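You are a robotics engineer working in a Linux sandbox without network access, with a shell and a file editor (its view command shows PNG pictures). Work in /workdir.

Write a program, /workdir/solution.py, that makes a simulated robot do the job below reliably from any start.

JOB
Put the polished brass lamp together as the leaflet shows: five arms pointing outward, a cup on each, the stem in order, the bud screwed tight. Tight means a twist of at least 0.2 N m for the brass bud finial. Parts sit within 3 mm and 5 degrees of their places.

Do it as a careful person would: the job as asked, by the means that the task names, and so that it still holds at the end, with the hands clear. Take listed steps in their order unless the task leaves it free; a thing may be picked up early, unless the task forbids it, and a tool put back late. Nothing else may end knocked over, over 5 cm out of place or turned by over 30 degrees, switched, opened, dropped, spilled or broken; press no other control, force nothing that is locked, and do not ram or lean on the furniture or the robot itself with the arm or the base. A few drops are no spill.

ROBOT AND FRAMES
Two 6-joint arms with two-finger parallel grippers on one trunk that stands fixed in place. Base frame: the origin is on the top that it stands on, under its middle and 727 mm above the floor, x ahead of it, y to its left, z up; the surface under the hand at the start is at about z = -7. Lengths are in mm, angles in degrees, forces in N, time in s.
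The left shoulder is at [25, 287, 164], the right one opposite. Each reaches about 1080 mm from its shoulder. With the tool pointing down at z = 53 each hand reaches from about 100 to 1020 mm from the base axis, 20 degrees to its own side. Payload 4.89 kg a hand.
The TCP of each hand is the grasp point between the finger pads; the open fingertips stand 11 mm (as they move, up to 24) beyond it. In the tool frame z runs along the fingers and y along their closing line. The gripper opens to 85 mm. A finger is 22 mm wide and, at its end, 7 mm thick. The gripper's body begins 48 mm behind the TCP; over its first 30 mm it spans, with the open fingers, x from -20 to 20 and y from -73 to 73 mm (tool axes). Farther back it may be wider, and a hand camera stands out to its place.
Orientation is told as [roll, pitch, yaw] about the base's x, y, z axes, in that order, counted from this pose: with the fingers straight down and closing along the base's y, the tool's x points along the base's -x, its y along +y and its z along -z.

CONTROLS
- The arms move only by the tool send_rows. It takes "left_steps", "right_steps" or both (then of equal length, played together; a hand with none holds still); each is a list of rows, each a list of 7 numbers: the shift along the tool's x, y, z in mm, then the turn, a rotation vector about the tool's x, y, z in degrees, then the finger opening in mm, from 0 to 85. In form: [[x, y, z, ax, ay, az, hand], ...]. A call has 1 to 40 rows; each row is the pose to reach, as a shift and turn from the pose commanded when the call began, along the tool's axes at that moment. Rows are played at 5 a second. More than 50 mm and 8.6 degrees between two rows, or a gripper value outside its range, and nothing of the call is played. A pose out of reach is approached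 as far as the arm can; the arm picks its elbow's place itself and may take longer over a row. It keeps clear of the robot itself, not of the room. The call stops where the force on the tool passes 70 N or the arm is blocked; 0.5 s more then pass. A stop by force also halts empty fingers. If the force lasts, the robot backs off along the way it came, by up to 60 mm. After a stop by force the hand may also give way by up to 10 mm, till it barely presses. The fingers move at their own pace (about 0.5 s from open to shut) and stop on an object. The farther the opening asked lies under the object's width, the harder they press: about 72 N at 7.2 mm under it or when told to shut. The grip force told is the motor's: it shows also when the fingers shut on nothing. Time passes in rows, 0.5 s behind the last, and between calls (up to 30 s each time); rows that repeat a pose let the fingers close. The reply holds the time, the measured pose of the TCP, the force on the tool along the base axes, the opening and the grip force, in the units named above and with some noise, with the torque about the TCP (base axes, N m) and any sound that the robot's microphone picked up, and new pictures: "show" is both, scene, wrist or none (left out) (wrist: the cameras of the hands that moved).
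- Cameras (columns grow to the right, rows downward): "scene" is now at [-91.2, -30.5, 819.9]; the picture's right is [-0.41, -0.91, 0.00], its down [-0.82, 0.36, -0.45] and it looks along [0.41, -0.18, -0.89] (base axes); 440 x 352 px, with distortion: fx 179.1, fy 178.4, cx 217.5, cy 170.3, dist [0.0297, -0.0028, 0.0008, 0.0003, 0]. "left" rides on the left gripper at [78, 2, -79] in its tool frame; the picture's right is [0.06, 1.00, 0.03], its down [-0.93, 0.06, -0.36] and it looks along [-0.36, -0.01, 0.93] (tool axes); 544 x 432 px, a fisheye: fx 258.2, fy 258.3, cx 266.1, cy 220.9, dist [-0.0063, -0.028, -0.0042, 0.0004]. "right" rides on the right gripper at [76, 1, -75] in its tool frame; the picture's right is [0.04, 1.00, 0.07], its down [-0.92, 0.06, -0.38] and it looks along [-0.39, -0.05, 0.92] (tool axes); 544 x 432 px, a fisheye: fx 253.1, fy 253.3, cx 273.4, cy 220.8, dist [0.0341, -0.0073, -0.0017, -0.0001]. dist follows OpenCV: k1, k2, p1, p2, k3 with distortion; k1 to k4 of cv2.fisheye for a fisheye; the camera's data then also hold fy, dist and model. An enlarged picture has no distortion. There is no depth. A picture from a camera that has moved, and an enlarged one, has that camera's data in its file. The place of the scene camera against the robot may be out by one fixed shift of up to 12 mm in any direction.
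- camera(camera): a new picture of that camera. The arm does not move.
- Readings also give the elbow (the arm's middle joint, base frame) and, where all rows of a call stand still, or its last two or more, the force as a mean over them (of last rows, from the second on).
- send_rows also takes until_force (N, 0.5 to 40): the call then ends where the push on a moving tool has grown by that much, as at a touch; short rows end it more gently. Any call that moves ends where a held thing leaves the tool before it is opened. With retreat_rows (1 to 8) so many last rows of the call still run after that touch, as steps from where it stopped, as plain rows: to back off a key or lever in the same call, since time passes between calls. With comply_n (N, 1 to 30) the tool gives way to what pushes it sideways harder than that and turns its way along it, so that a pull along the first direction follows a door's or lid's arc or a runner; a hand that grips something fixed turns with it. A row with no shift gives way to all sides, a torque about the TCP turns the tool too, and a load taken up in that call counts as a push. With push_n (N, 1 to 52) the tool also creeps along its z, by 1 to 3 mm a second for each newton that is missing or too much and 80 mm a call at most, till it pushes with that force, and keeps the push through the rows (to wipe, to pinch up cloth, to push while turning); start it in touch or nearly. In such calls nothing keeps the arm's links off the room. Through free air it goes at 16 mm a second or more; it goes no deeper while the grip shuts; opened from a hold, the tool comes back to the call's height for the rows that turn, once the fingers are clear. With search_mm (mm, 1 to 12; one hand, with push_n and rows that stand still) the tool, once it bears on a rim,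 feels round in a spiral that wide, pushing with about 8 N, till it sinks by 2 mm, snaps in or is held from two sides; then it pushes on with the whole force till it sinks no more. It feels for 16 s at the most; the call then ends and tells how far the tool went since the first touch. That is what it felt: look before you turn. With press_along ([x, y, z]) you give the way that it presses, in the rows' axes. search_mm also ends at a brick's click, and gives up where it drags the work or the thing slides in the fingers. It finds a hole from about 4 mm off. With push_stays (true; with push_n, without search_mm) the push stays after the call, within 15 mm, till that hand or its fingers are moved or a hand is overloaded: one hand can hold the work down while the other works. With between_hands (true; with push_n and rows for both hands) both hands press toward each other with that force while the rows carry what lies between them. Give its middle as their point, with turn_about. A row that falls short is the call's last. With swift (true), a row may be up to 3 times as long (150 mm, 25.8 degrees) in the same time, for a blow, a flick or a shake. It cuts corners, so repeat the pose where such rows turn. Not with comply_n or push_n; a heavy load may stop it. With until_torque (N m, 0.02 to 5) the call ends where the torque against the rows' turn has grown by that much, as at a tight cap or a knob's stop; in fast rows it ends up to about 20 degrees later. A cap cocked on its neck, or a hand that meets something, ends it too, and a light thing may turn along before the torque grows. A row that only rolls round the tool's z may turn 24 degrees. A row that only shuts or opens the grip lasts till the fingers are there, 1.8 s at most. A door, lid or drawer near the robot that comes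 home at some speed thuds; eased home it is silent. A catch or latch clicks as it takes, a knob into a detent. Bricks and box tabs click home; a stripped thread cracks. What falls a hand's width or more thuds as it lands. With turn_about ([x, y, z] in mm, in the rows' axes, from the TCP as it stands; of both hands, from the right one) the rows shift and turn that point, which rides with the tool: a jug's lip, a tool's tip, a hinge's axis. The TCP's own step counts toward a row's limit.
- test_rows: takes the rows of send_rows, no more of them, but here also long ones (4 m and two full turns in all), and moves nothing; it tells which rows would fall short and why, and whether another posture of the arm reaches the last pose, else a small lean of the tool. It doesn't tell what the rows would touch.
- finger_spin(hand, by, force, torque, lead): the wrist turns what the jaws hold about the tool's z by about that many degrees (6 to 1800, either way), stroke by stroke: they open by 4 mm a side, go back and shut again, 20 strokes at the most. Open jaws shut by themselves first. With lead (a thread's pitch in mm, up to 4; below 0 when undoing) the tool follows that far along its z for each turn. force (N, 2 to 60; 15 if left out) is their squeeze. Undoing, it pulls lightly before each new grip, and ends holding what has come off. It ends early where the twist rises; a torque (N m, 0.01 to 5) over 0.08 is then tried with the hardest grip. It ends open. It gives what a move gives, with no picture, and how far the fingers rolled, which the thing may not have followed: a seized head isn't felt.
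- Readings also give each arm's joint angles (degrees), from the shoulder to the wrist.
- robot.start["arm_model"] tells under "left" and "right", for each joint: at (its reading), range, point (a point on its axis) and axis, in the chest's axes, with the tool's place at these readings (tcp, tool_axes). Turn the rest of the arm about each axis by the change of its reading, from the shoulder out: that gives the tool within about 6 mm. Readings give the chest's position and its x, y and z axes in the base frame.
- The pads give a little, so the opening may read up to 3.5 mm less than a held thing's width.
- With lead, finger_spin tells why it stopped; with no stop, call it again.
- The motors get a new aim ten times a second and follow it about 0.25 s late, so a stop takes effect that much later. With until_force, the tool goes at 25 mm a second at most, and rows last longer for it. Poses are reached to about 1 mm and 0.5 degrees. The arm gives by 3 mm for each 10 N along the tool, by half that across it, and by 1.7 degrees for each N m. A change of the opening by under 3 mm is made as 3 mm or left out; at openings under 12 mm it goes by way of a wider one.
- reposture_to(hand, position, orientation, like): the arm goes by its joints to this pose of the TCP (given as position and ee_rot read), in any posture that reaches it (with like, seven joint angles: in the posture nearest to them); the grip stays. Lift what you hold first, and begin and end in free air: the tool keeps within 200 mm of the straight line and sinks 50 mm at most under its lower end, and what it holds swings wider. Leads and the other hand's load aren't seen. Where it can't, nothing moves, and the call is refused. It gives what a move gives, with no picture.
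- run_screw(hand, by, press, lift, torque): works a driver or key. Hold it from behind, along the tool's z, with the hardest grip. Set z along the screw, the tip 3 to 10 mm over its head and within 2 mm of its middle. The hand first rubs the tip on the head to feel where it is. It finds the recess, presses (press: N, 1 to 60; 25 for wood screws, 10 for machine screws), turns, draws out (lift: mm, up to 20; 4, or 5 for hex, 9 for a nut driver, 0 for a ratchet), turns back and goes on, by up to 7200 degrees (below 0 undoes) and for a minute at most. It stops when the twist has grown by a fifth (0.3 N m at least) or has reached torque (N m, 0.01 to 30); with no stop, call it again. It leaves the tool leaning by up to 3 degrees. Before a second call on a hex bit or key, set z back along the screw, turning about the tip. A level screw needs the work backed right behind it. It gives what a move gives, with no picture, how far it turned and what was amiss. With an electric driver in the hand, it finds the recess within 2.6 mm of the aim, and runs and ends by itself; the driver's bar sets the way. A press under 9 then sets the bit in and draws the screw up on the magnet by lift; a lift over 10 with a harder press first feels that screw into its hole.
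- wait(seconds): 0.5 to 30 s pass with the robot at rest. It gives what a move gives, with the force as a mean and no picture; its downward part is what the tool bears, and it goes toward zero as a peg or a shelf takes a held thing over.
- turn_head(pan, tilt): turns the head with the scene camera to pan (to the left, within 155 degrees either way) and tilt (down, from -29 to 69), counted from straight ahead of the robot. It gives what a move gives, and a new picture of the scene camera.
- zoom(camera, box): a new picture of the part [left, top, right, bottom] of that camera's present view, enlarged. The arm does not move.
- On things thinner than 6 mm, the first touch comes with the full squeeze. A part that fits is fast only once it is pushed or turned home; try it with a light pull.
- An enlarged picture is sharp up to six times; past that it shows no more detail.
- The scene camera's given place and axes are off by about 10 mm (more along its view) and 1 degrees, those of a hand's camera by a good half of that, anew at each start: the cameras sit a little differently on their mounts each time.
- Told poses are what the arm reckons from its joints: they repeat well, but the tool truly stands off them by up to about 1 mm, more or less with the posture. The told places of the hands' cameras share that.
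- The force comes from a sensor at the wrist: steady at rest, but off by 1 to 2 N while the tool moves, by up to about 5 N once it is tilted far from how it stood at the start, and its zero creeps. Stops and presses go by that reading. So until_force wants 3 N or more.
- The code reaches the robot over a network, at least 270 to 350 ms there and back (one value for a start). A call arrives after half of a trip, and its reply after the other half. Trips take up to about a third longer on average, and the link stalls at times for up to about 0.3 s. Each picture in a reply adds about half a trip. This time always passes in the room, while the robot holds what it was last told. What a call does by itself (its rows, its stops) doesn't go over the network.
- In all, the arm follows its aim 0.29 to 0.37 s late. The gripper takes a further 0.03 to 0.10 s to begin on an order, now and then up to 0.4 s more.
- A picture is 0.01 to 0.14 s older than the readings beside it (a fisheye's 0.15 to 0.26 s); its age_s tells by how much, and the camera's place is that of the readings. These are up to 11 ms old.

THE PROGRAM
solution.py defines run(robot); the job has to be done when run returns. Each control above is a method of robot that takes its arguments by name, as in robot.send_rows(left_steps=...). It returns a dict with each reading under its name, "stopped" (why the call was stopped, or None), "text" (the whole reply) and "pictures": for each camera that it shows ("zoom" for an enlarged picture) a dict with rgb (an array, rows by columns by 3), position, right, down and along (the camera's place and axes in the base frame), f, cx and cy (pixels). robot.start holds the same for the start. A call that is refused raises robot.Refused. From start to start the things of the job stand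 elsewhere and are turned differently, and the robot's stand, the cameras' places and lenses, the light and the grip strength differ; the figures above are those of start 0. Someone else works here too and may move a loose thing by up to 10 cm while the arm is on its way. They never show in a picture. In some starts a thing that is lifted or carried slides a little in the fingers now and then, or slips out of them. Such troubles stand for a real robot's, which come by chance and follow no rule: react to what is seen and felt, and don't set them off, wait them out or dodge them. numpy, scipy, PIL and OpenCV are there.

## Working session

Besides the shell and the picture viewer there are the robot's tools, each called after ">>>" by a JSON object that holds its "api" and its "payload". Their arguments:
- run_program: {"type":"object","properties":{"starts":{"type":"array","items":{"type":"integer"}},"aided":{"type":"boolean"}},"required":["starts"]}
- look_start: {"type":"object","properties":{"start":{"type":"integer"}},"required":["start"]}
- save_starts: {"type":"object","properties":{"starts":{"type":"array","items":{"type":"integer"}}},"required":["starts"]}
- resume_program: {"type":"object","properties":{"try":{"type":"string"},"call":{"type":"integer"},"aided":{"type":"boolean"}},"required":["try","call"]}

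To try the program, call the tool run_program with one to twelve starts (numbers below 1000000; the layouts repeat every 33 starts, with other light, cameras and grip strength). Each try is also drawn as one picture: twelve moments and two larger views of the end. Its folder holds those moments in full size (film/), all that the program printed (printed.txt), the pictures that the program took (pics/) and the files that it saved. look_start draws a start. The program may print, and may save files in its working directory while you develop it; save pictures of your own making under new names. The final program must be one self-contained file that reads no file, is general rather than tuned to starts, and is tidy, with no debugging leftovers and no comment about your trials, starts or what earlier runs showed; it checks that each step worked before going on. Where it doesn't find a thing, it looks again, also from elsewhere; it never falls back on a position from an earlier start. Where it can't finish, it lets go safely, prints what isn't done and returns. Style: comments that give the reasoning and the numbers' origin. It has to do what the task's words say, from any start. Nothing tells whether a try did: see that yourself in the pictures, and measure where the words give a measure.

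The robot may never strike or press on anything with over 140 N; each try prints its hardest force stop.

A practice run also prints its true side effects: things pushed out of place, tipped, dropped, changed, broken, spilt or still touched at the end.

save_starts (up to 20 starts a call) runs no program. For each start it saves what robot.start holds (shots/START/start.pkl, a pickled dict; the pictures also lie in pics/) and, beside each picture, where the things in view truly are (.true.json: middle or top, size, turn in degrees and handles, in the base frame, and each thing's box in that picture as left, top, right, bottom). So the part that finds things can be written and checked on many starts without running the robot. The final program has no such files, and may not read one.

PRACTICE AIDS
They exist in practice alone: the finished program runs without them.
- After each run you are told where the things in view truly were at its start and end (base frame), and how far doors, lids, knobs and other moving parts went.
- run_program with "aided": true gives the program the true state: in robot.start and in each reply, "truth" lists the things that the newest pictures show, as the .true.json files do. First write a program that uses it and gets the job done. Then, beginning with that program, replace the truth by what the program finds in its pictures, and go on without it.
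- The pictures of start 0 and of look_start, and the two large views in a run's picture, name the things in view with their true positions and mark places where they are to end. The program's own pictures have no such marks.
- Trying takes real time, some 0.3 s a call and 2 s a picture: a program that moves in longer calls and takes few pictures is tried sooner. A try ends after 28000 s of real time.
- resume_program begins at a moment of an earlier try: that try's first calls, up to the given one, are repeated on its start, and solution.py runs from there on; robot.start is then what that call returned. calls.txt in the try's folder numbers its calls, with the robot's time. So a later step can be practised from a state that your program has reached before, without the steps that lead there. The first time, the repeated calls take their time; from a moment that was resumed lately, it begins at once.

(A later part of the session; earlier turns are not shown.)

View /workdir/runs/048_start9905/film.png

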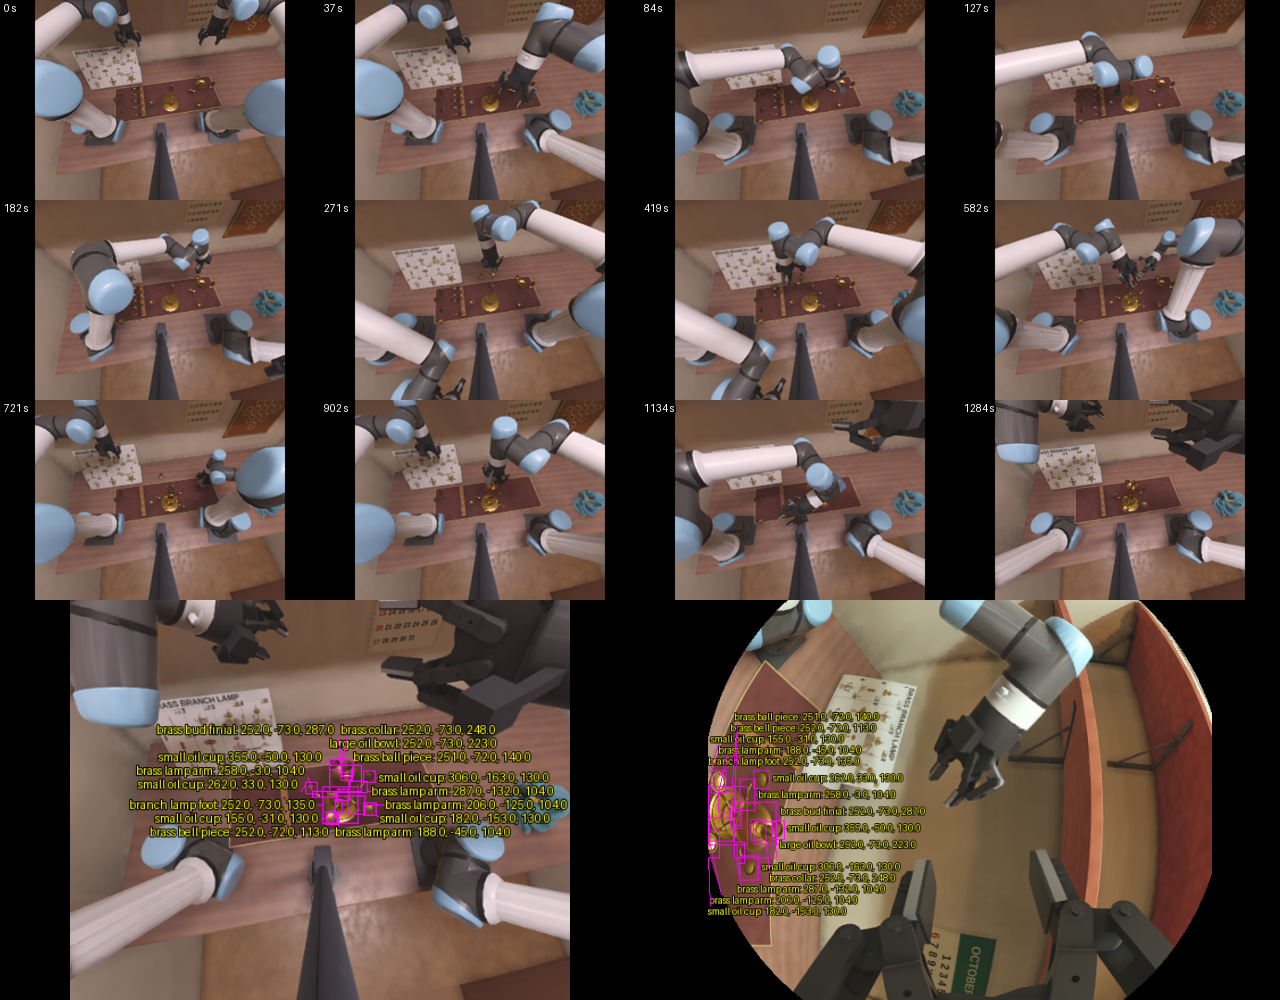

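```bash
cd /workdir && sed -n 420,930p solution.py
```

```text
    def shrunk(self, point, scale):
        """This view with no more than so many pixels to the millimetre at a point."""
        size = np.round(self.size * np.clip(scale / self.scale(point), 0.03, 1)).astype(int)
        (f, fy), (cx, cy) = self.focal * size / self.size, (self.middle + 0.5) * size / self.size - 0.5
        rgb = cv2.resize(self.rgb, tuple(size), interpolation=cv2.INTER_AREA)
        return View({**self.picture, "rgb": rgb, "f": f, "fy": fy, "cx": cx, "cy": cy}, inv(self.told) @ self.T)

    @cached_property
    def evidence(self):
        """For each direction of the normal, a map of how near (within 3 pixels) a clear edge runs."""
        gx, gy = self.slopes
        xx, xy, yy = (gx * gx).sum(-1), (gx * gy).sum(-1), (gy * gy).sum(-1)
        turn, strength = 0.5 * np.arctan2(2 * xy, xx - yy), np.sqrt(np.hypot(2 * xy, xx - yy))
        here, across = np.dstack(np.meshgrid(*map(np.arange, self.size))), np.dstack([np.cos(turn), np.sin(turn)])
        crest = strength >= np.maximum(sample(strength, here + across), sample(strength, here - across))
        clear = crest * strength ** 2 / (strength ** 2 + 0.025 ** 2)   # wood grain stays under 0.01 a pixel
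        maps = []
        for k in range(self.BINS):
            edge = clear * (np.cos(2 * (turn - np.pi * k / self.BINS)) > 0.8)
            spread = [share * cv2.dilate(edge, cv2.getStructuringElement(cv2.MORPH_ELLIPSE, (size, size)))
                      for size, share in ((1, 1), (3, 0.9), (5, 0.55), (7, 0.2))]
            maps.append(np.max(spread, 0))
        return np.array(maps)

    def edges_of(self, shape, T):
        """The shape's edge points in view (in its own frame), their pixels and image normals."""
        local, tangents = shape.edges(tuple(into(T, self.eye).round()))
        points = apply(T, local)
        uv = self.project(points)
        seen = self.sees(points)
        d = self.project(points + 0.1 * tangents @ T[:3, :3].T) - uv
        seen &= norm(d) > 0.02 * self.scale(T[:3, 3])   # not seen end on
        d = unit(d[seen])
        return local[seen], uv[seen], np.c_[d[:, 1], -d[:, 0]]

    def part_in_view(self, shape, T):
        """How much of the shape's outline is neither hidden nor outside the picture."""
        return self.sees(apply(T, shape.edges(tuple(into(T, self.eye).round()))[0])).mean()

    def nearest_edges(self, uv, normals, reach, length):
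        """For each pixel the offset along its normal to a like-directed edge, and its clarity (0 to 1)."""
        steps = np.arange(-int(reach) - 2, int(reach) + 3)
        at = uv[:, None] + steps[:, None] * normals[:, None]
        side = length / 4 * np.c_[normals[:, 1], -normals[:, 0]][:, None]
        gx, gy = (sum(sample(g, at + k * side) for k in range(-2, 3)) / 5 for g in self.gradient)
        nx, ny = normals.T[:, :, None, None]
        strength = np.maximum(norm(gx * nx + gy * ny) - 1.5 * norm(gx * ny - gy * nx), 0)
        a, b, c = strength[:, :-2], strength[:, 1:-1], strength[:, 2:]
        clarity = b * b / (b * b + 2.5) * ((b >= a) & (b > c))
        best = np.argmax(clarity * b ** 0.3 * np.exp(-(steps[1:-1] / reach) ** 2), 1)
        a, b, c, clarity = (x[np.arange(len(uv)), best] for x in (a, b, c, clarity))
        return steps[best + 1] + np.clip(0.5 * (c - a) / np.maximum(2 * b - a - c, 1e-6), -1, 1), clarity


def nudge(T, step, centre=np.zeros(3)):
    """T shifted by step[:3] and turned by step[3:] about `centre`, all in its own axes."""
    return T @ pose(centre + step[:3], rot(step[3:])) @ pose(-centre)


def edge_equations(view, shape, T, reach):
    """Linear equations that pull a shape's edges onto the picture's, looking `reach` mm either way.

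    Gives the slopes for a nudge of the part and for one of the camera, the offsets
    (all in mm at the part), and each edge point's support between 0 and 1.
    """
    local, uv, normals = view.edges_of(shape, T)
    if not len(uv):
        return np.zeros((0, 6)), np.zeros((0, 6)), np.zeros(0), np.zeros(0)
    seen_from = inv(view.T) @ T
    p = apply(seen_from, local)
    slope = np.stack([np.sum((view.pixels(p + 0.01 * e) - uv) * normals, -1) for e in np.eye(3)], -1) / 0.01
    scale = np.median(norm(slope))
    reach = max(reach * scale, 1.5)
    offset, clarity = view.nearest_edges(uv, normals, reach, np.clip(2 * scale, 4, 10))
    support = clarity * np.maximum(1 - (offset / (1.2 * reach)) ** 2, 0) ** 2
    slope /= scale
    own = slope @ seen_from[:3, :3]
    return (np.c_[own, np.radians(np.cross(local - shape.centre, own))],
            -np.c_[slope, np.radians(np.cross(p, slope))], offset / scale, support)


def solve(slopes, offsets, weights, stiffness, slack=0):
    """Weighted least squares, with springs that hold each unknown to `slack`."""
    return np.linalg.solve(slopes.T @ (slopes * weights[:, None]) + np.diag(stiffness),
                           slopes.T @ (offsets * weights) + stiffness * slack)


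def fit(shape, T, views, reaches, doubt, axes=np.eye(3)):
    """Refines a pose. `doubt` is how far it may be out: mm along, degrees about the given axes.

    Gives the pose and the support of each edge point.
    """
    stiffness, gone = 1 / np.maximum(doubt, 1e-4) ** 2, np.zeros(6)
    for reach in reaches:
        slopes, _, offsets, support = map(np.concatenate, zip(*(edge_equations(v, shape, T, reach) for v in views)))
        to_own = np.kron(np.eye(2), T[:3, :3].T @ axes)
        # Neighbouring edge points err together, so each counts as good to `reach` only.
        step = solve(slopes @ to_own, offsets, support / reach ** 2, stiffness, -gone)
        T, gone = nudge(T, to_own @ step, shape.centre), gone + step
    return T, support


def proof(support):
    """How strongly edge points speak for a fit. Those of a wrong shape find about half the full support."""
    return support.sum() - 0.5 * len(support)


def share(support):
    """The mean support, marked down where only a few points are in view."""
    return support.sum() / (len(support) + 5)


def sweep(view, shape, poses, shifts):
    """Slides a shape's edges over a coarse view. Gives each pose's best (score, shifted pose), the best first."""
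    results = []
    for T in poses:
        local, uv, normals = (x[::1 + len(x) // 140] for x in view.edges_of(shape, T))
        if len(uv) < 15:
            continue
        bins = np.round(np.arctan2(normals[:, 1], normals[:, 0]) / np.pi * view.BINS).astype(int) % view.BINS
        rates = view.project(apply(T, local)[:, None] + np.eye(3)) - uv[:, None]   # pixels to the millimetre
        u, v = (np.clip(uv[:, k, None] + 0.5 + rates[..., k] @ shifts.T, 0, view.size[k] - 1).astype(int)
                for k in (0, 1))
        scores = view.evidence[bins[:, None], v, u].sum(0) / (len(uv) + 10)   # few points prove little
        results.append((scores.max(), pose(shifts[scores.argmax()]) @ T))
    return sorted(results, key=lambda result: -result[0])


def refit(shape, T, view, shifts, doubt):
    """Fits a shape from a pose and from the best of its shifted ones. Gives the better fit."""
    guesses = [T] + [shifted for _, shifted in sweep(view.shrunk(apply(T, shape.centre), 1.2), shape, [T], shifts)]
    return max((fit(shape, guess, [view], FINE, doubt) for guess in guesses), key=lambda f: share(f[1]))


def disc(radius, step):
    """Level shifts up to a radius."""
    along = np.arange(-(radius // step), radius // step + 1) * step
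    shifts = grid(along, along).reshape(-1, 3)
    return shifts[norm(shifts) <= radius]

# ----------------------------------------------------------------------------
# The robot's body. Lengths are those of robot.start["arm_model"] for the right
# arm; the left one is its mirror image.
# ----------------------------------------------------------------------------

SHOULDER = np.array([60.0, -420.0, 164.1])
UPPER_ARM, FOREARM, SIDE_STEP, WRIST, TOOL_LENGTH = 425.0, 392.0, 134.0, 100.0, 242.0
MIRROR = {"right": np.eye(4), "left": np.diag([1.0, -1, 1, 1])}
# The joints' ranges, less a reserve, and short of the stretched elbow and the aligned wrist.
JOINT_LOW, JOINT_HIGH = np.array([[-165, -90, 14, -61, 16, -170], [165, 107, 156, 268, 164, 170]], float)


def balls(a, b, radius):
    """A row of overlapping balls from a to b."""
    count = int(np.ceil(norm(np.subtract(b, a)) / (0.9 * radius))) + 1
    return np.c_[np.linspace(a, b, count), np.full(count, float(radius))]


def both_sides(rows):
    return np.vstack([rows, rows * (1, -1, 1, 1)])


# Balls round each link in its own frame. The arm's girths are those at which it touches things, which is
# well outside its tubes and hubs. The farther out a link, the more is added: 10 mm at the wrist, 2 on the hand.
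LINKS = [np.vstack([balls((0, 0, -15), (0, 0, 15), 80), balls((0, 68, 10), (0, 135, 0), 80)]),
         np.vstack([balls((0, 136, 30), (0, 136, 55), 86), balls((0, 138, 110), (0, 138, 340), 58),
                    balls((0, 115, 406), (0, 155, 406), 91)]),
         np.vstack([balls((0, 15, 0), (0, 15, 30), 84), balls((0, 7, 70), (0, 7, 392), 72),
                    balls((0, 60, 392), (0, 100, 392), 52)]),
         balls((-20, 0, 0), (60, 0, 0), 52),
         np.vstack([balls((0, 0, -262), (0, 0, -160), 50), balls((0, 0, -135), (0, 0, -115), 43),
                    balls((0, -20, -86), (0, 20, -86), 26),                                     # palm
                    *(balls((x, -18, -58), (x, 18, -58), 11) for x in (-11, 0, 11)),
                    balls((48, 0, -112), (60, 0, -106), 17), balls((72, 0, -97), (88, 0, -95), 23),   # camera
                    both_sides(balls((-41, 8, -93), (-41, 8, -108), 17))])]                     # cable box


def fingertip(opening):
    """How far the fingertips stand beyond the TCP: they swing on links 57 mm long."""
    return np.sqrt(57.0 ** 2 - (opening / 2 - 5) ** 2) - 32.5


def finger_balls(opening):
    y, z = opening / 2, fingertip(opening)
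    across = [(11, y + dy, z, 0) for dy in (0, 7.5)]                                 # the tip's corners
    across += [(7.5, y + 3.8, z - dz, 3.8) for dz in np.linspace(3.8, 34, 6)]        # pad
    across += [(3, y + 9.5, z - 11, 5.5), (3, y + 11, z - 21, 6.5), (5, y + 14, z - 33, 8),   # its back
               (6, y + 22, z - 49, 11), (13, y + 7.5, z - 45, 7.5)]                  # knuckles
    across += [(12, y + 7.5 + t * (5.7 - y), z - 45 - t * (z + 32.5), 9) for t in (0.25, 0.5, 0.75)]
    across += [(4, y + 25 + t * (35 - y), z - 51 - t * (z + 29), 13) for t in (0.33, 0.67, 1)]
    return both_sides(np.array([(x, y, z, r) for half, y, z, r in across
                                for x in np.linspace(-half, half, 2 if half < 7 else 3)]))


def link_frames(side, q):
    """The frames of the five LINKS for joint angles q (..., 6); the last is the tool's."""
    def turn(axis, by, at=(0, 0, 0)):
        return pose(at, rot(np.multiply.outer(by.ravel(), axis)).reshape(by.shape + (3, 3)))

    q = np.moveaxis(q, -1, 0)
    frames = [turn(UP, q[0], SHOULDER)]
    for joint in (turn(EY, q[1]), turn(EY, q[2], UPPER_ARM * UP), turn(EY, -q[3], (0, SIDE_STEP, FOREARM)),
                  turn(EX, 90 - q[4], WRIST * EX) @ pose(axes=DOWN) @ turn(UP, q[5], TOOL_LENGTH * UP)):
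        frames.append(frames[-1] @ joint)
    frames = [MIRROR[side] @ frame for frame in frames]
    return frames[:-1] + [frames[-1] @ MIRROR[side]]


def joints_for(side, T):
    """Joint angles for tool poses, with the elbow up as at the start; NaN where out of reach."""
    T = MIRROR[side] @ T @ MIRROR[side]
    along = T[..., :3, 2]
    wrist = T[..., :3, 3] - TOOL_LENGTH * along - SHOULDER
    ahead = np.sqrt(np.maximum(wrist[..., 0] ** 2 + wrist[..., 1] ** 2 - SIDE_STEP ** 2, 0))
    pan = np.arctan2(wrist[..., 1], wrist[..., 0]) - np.arctan2(SIDE_STEP, ahead)
    forward = np.stack([np.cos(pan), np.sin(pan), 0 * pan], -1)
    sideways = np.einsum("...i,...ij", np.cross(UP, forward), T[..., :3, :3])   # in the tool's axes
    pitch = np.arctan2(-np.sum(along * forward, -1), -along[..., 2])
    x, z = ahead - WRIST * np.cos(pitch), wrist[..., 2] + WRIST * np.sin(pitch)
    elbow = np.arccos(np.clip((x * x + z * z - UPPER_ARM ** 2 - FOREARM ** 2) / (2 * UPPER_ARM * FOREARM), -1, 1))
    lift = np.arctan2(x, z) - np.arctan2(FOREARM * np.sin(elbow), UPPER_ARM + FOREARM * np.cos(elbow))
    q = np.degrees(np.stack([(pan + np.pi) % (2 * np.pi) - np.pi, lift, elbow, lift + elbow - pitch,
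                             np.arccos(np.clip(sideways[..., 2], -1, 1)),
                             np.arctan2(sideways[..., 0], sideways[..., 1])], -1))
    # With the wrist nearly over the shoulder, the first joint would whip round.
    reached = np.all((q >= JOINT_LOW) & (q <= JOINT_HIGH), -1) & (ahead > 60)
    return np.where(reached[..., None], q, np.nan)


def carried(frames, rows):
    """Balls that ride on a frame, or on each of a stack of frames."""
    centres = rows[:, :3] @ np.swapaxes(frames[..., :3, :3], -1, -2) + frames[..., None, :3, 3]
    return np.concatenate([centres, np.broadcast_to(rows[:, 3:], centres.shape[:-1] + (1,))], -1)


# What stands fixed in the base frame: the arms' pedestals and the scene camera's mast.
TRUNK = Thing(Shape("trunk", [Tube((0, 0, 0), (0, 0, 45), 50), Block((-115, -35, 70), (78, 35, 110)),
                              Tube((0, 0, 100), (-105, 0, 550), 28), Tube((-105, 0, 550), (-160, 0, 800), 36),
                              Tube((-170, 0, 840), (-110, 0, 830), 85)]), margin=4)
PEDESTAL = Shape("pedestal", [Tube((0, 0, 40), (0, 0, 50), 96)])
PEDESTALS = {side: Thing(PEDESTAL, pose(apply(MIRROR[side], SHOULDER * (1, 1, 0))), 3) for side in HANDS}

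# ----------------------------------------------------------------------------
# The workplace, and moving in it. The robot keeps clear only of itself, so
# every way is checked here against the furniture and all that has been seen.
# ----------------------------------------------------------------------------

# The furniture is told in the bench frame, which is found from the mat: its origin lies
# in the mat's top, x runs across the mat to the back wall. Measured on rectified pictures.
MAT = Block((-150, -640, -9), (150, 180, 0))
TABLE = Block((-400, -1400, -80), (400, 545, -9))
RACK, HOLE_PITCH = Block((-135, -53, 0), (135, -27, 35)), 56


def furniture(bench):
    def slope(name, foot, lean, low, high, margin):
        return Thing(Shape(name, [Block(low, high)]), bench @ pose(foot, rot(lean * EY)), margin)

    walls = [Block((400, -2000, -800), (900, 1000, 2000)), Block((-1200, -2000, -800), (-750, 1000, 2000)),
             Block((-1200, 545, -800), (900, 1000, 2000)), Block((-1200, -2000, -800), (900, -1400, 2000)),
             Block((-300, -1190, -9), (-80, -860, 35))]   # the last is a crumpled shirt
    return [Thing(Shape("table", [TABLE, MAT]), bench), Thing(Shape("rack", [RACK]), bench),
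            slope("leaflet", (175, 0, -9), 19.4, (0, -100, 0), (200, 325, 320), 10),
            Thing(Shape("walls", walls), bench, 20),
            Thing(Shape("shelves", [Block((60, -1400, 772), (400, 545, 2000))]), bench, 8),
            slope("brackets", (400, 0, 590), -56.6, (0, -1400, 0), (200, 545, 300), 5)]


HEADROOM = 66    # mm over the mat: ways between places pass above any loose part, seen or not
BERTH = 12       # mm kept from everything on those ways
LEVERS = np.array([10, 10, 10, 6, 5, 2.5])   # mm that the hand moves for a degree of each joint, about
ROW_SHIFT, ROW_TURN = 46, 8                  # just under what one row may move
GIVE = 0.3                                   # mm that the arm yields to a newton along the tool


def strain(q):
    """A cost for joint angles within 30 degrees of their limits."""
    return 3 * np.maximum(30 - np.minimum(q - JOINT_LOW, JOINT_HIGH - q), 0).sum(-1)


def around(point, distances, elevations, headings=range(0, 360, 30)):
    """Places to look at a point from."""
    return np.array([point + d * rot(h * UP) @ rot(-e * EY) @ EX
                     for d in distances for e in elevations for h in headings])


# A straight way between a tool pose T and free air: `out` is the shift, q the joint angles along it.
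Way = collections.namedtuple("Way", "cost T out q load opening")


class Trouble(Exception):
    """A step did not work out."""


class NoWay(Trouble):
    """An arm cannot get there."""


class Rig:
    """The robot with what it knows of its surroundings."""

    def __init__(self, robot):
        self.robot, self.reading = robot, robot.start
        self.bench, self.room, self.things, self.holes = np.eye(4), [], [], {}   # `holes` are the rack's
        self.headroom = ROD_TOP + 10   # until it is known where the rod stands
        self.hands = [Hand(self, side) for side in HANDS]
        self.hands[0].other, self.hands[1].other = self.hands[::-1]
        self.workers = list(self.hands)   # a hand whose camera cannot be calibrated only makes room
        self.random, self.whim = np.random.default_rng(0), 0   # `whim` shuffles the costs, to try a step another way
        self.lost_at = None               # where a part went missing
        self.wary = False                 # after an unforeseen touch, every way is gone slowly and by feel
        self.hunches = []                 # branches that were seen only faintly, and from where

    def call(self, control, **arguments):
        try:
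            reply = getattr(self.robot, control)(**arguments)
        except self.robot.Refused as refusal:
            raise Trouble(f"{control} was refused: {refusal}") from None
        if "left_position" in reply:
            self.reading = reply
        return reply

    def set_bench(self, bench, doubt=0):
        self.bench, self.room = bench, furniture(bench)
        for thing in self.room[1:]:
            thing.margin += doubt

    def mark_hole(self, branch):
        """Notes the hole that a branch stands in, if it is one of the rack's, so that a branch can be put back."""
        mouth = apply(branch.T, -PEG / 2 * UP) + PEG / 2 * UP
        if branch.pegged and self.room[1].distance(mouth) < 3:
            self.holes[round(into(self.bench, mouth)[0] / HOLE_PITCH)] = pose(mouth, axes_along(UP, branch.T[:3, 0]))

    def forget(self, part):
        self.things = [t for t in self.things if t is not part]

    def lose(self, part):
        self.forget(part)
        self.lost_at = part.centre

    def whims(self, count):
        return self.random.uniform(0, self.whim, count)

    @contextlib.contextmanager
    def without(self, part, but_with=()):
        """For planning ahead, to when a part has been picked up or others have been put on."""
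        things, self.things = self.things, [t for t in self.things if t is not part] + list(but_with)
        try:
            yield
        finally:
            self.things = things

    def face(self, point, eyes, costs=0, but=(), hands=None, beside=False):
        """Brings the camera that gets there best to one of the eyes. Gives its hand, or None.

        The other arm makes room, unless the camera is to stand `beside` it.
        """
        options = [(*hand.vantage(point, eyes, costs, but, beside), hand) for hand in hands or self.workers]
        for _, q, hand in sorted(options, key=lambda option: option[0]):
            with contextlib.suppress(NoWay):
                if q is not None:
                    if beside:
                        hand.travel(q)
                    else:
                        hand.go([q])
                    return hand
        return None

    def zoom(self, camera, whole, point, radius):
        """An enlarged picture of a ball round a point. `whole` is the camera's present view."""
        off = whole.project(point) - whole.middle
        middle = np.clip(whole.middle + unit(off) * min(norm(off), whole.focal[0]), 0, whole.size)
        half = max(radius * whole.scale(point), whole.size[0] / 12)   # no more detail past six times
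        box = np.clip([middle - half, middle + half], 0, whole.size) - whole.middle
        corner = np.abs(box).max(0)
        corner *= min(1, 1.15 * whole.focal[0] / norm(corner))   # a fisheye has no rays far out in its black corners
        box = np.clip(box, -corner, corner) + whole.middle
        return self.call("zoom", camera=camera, box=box.round().astype(int).ravel().tolist())["pictures"]["zoom"]


class Hand:
    def __init__(self, rig, side):
        self.rig, self.side, self.other = rig, side, None
        self.aim, self.opening = self.T, 85.0   # as last commanded
        self.held = None                        # a Thing in the tool's frame
        self.way_out = None                     # while the tool is down among things: the pose that it came from
        self.trail = []                         # the corners of its last way, which is likely to lead back too
        self.lens = rig.reading["pictures"][side]
        self.camera, self.mount = inv(self.T) @ View(self.lens).told, np.eye(4)
        self.shoulder = Thing(Shape("shoulder", [Tube((0, 0, -15), (0, 0, 200), 93)]),
                              pose(apply(MIRROR[side], SHOULDER)))

    def read(self, name):
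        return np.array(self.rig.reading[f"{self.side}_{name}"], float)

    @property
    def T(self):
        return pose(self.read("position"),
                    Rotation.from_euler("xyz", self.read("ee_rot"), degrees=True).as_matrix() @ DOWN)

    @property
    def q(self):
        return np.delete(self.read("joint angles"), 2)   # the third reading is no real joint

    # --- Clearance

    def links(self, q, opening, load):
        """The balls round each link for joint angles. The last link has the fingers, and any balls in `load`."""
        tool = np.vstack([LINKS[-1], finger_balls(opening), *load])
        return [carried(f, rows) for f, rows in zip(link_frames(self.side, q), LINKS[:-1] + [tool])]

    def body(self, q=None, count=len(LINKS), load=None):
        """So many links of this arm as an obstacle, as it stands or at all the given joint angles."""
        load = load or self.held
        round_load = [np.r_[load.centre, load.shape.radius]] if load else []
        links = self.links(self.q if q is None else q, self.opening, round_load)
        return Thing(Shape("robot arm", [Balls(np.concatenate(links[:count], -2).reshape(-1, 4))]), margin=8)

    def obstacles(self, *but):
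        return [t for t in self.rig.room + self.rig.things if t not in but] + [TRUNK, PEDESTALS[self.other.side]]

    def clearance(self, q, obstacles, opening, held=None):
        """For each row of joint angles: the least gap to the obstacles and to the arm itself
        (gaps over 60 mm count as 60), and the height of the lowest point over the mat."""
        if held:
            opening = max(opening, held.grip.width)
        links = self.links(q, opening, [np.insert(held.skin, 3, held.margin, 1)] if held else [])
        body, outer = np.concatenate(links, 1), np.concatenate(links[2:], 1)
        least = np.full(len(q), 60.0)
        for thing, rows in [(t, body) for t in obstacles] + [(PEDESTALS[self.side], outer)]:
            near = norm(rows[..., :3] - thing.centre) - rows[..., 3] < thing.shape.radius + thing.margin + 60
            if near.any():
                gaps = np.full(near.shape, 60.0)
                gaps[near] = thing.distance(rows[near][:, :3]) - rows[near][:, 3]
                least = np.minimum(least, gaps.min(1))
        for i, (inner, hand) in enumerate(zip(np.concatenate(links[:3], 1), links[-1][:, 4:])):
            # The robot stops its hand about 6 mm from its own arm. That gap is well known, so it counts threefold.
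            least[i] = min(least[i], 3 * (cdist(inner[:, :3], hand[:, :3]) - inner[:, 3:] - hand[:, 3] - 6).min())
        return least, (outer[..., 2] - outer[..., 3]).min(1) - self.rig.bench[2, 3]

    def leeway(self, q, obstacles, opening, held=None):
        """Clearance for ways between places, which also keep the headroom."""
        least, lowest = self.clearance(q, obstacles, opening, held)
        return np.minimum(least, lowest - self.rig.headroom)

    def is_posture(self, q):
        """For each row of joint angles: whether it is how the arm would reach that tool pose."""
        return norm(joints_for(self.side, link_frames(self.side, q)[-1]) - q) < 1

    def can_swing(self, q):
        """For each row of joint angles: whether the shoulder, which stands far out, can turn that far."""
        pans = np.arange(JOINT_LOW[0], JOINT_HIGH[0], 3)
        rows = self.links(np.outer(pans, np.eye(6)[0]), 85, [])[0]
        gaps = np.min([(t.distance(rows[..., :3]) - rows[..., 3]).min(1) for t in self.obstacles()], 0)
        barred = pans[gaps < min(BERTH, np.interp(self.q[0], pans, gaps) - 3)]
        return ~np.any((q[:, :1] - barred) * (self.q[0] - barred) < 0, 1)

    def way_to(self, poses, opening, loads, rise, berth, part=None):
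        """The cheapest Way to one of the tool poses that keeps `berth` mm from all but the ground, or None.

        `loads` are the part in the frame of each pose. The way leads straight up, by `rise` at least;
        if it is to pick up a `part` that stands in no hole, it may lead back along the fingers instead.
        """
        q = joints_for(self.side, poses)
        crowding = np.maximum(450 - self.other.shoulder.distance(poses[:, :3, 3] - 200 * poses[:, :3, 2]), 0)
        # Level jaws are best, on a hand that comes from above.
        askew = 200 * np.abs(poses[:, 2, 1]) + 3 * np.maximum(angle(poses[:, :3, 2], -UP) - 45, 0)
        costs = askew + strain(q) + 0.03 * norm((q - self.q) * LEVERS) + 0.3 * crowding + self.rig.whims(len(q))
        costs[~self.can_swing(q)] = np.inf
        order = np.argsort(costs)[:np.isfinite(costs).sum()]
        if not len(order):
            return None
        ground = self.rig.room[:2 if part and part.pegged else 1]   # the table, and the rack
        others = self.obstacles(part, *ground) + [self.other.shoulder]
        gaps = [self.clearance(q[order], ground, gap)[0] for gap in (opening, min(opening - 11, 40))]
        order = order[np.min(gaps, 0) > min(berth, 0.3)]   # the fingers reach farther as they shut
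        lengths, best = np.r_[0:30:7.5, 30:rise + 200:15], None
        for i, slant in itertools.product(order, range(2 if part and not part.pegged else 1)):
            if best and costs[i] + 30 * slant >= best.cost or self.clearance(q[[i]], others, opening)[0] < berth:
                continue
            out = -poses[i, :3, 2] if slant else UP
            line = joints_for(self.side, pose(np.outer(lengths, out)) @ poses[i])
            line = line[:np.argmax(np.r_[np.isnan(line[:, 0]), True])]
            room = self.leeway(line, self.obstacles() + [self.other.shoulder], opening, loads[i])
            free = np.flatnonzero((room > BERTH) & (lengths[:len(line)] >= rise))
            if not len(free):
                continue
            line = line[:free[0] + 1]
            least = self.clearance(line, others, opening)[0].min()
            if part:   # it may start in touch with a neighbour, but must not be lifted into anything
                gaps = self.clearance(line, others, opening, loads[i])[0]
                least = min(least, 3 * (gaps.min() - min(gaps[0], 0)) + 6,
                            3 * self.clearance(line, [part], opening)[0].min() + 3)   # the fingers may graze it
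            cost = costs[i] + 30 * slant + 1.5 * max(12 - least, 0) ** 2
            if least > berth and (not best or cost < best.cost):
                best = Way(cost, poses[i], lengths[free[0]] * out, line, loads[i], opening)
        return best

    # --- Moving

    def send(self, poses, **options):
        """Plays tool poses as rows. Gives why it was stopped, or None."""
        for first in range(0, len(poses), 40):
            steps = inv(self.aim) @ np.array(poses[first:first + 40])
            rows = np.c_[steps[:, :3, 3], rotvec(steps[:, :3, :3]), np.full(len(steps), self.opening)]
            reply = self.rig.call("send_rows", **{f"{self.side}_steps": rows.round(3).tolist()}, **options)
            # What the links touch, the wrist cannot feel; only the reply's text tells of it.
            stopped = reply["stopped"] or ("leant on something" if "leant on" in reply["text"] else None)
            self.aim = self.T if stopped else self.aim @ steps[-1]
            if self.held and (self.read("finger_gap") < 3 or "left the tool" in (stopped or "")):
                raise Trouble(f"the {self.give_up_load().shape.name} slipped out of the fingers")
```

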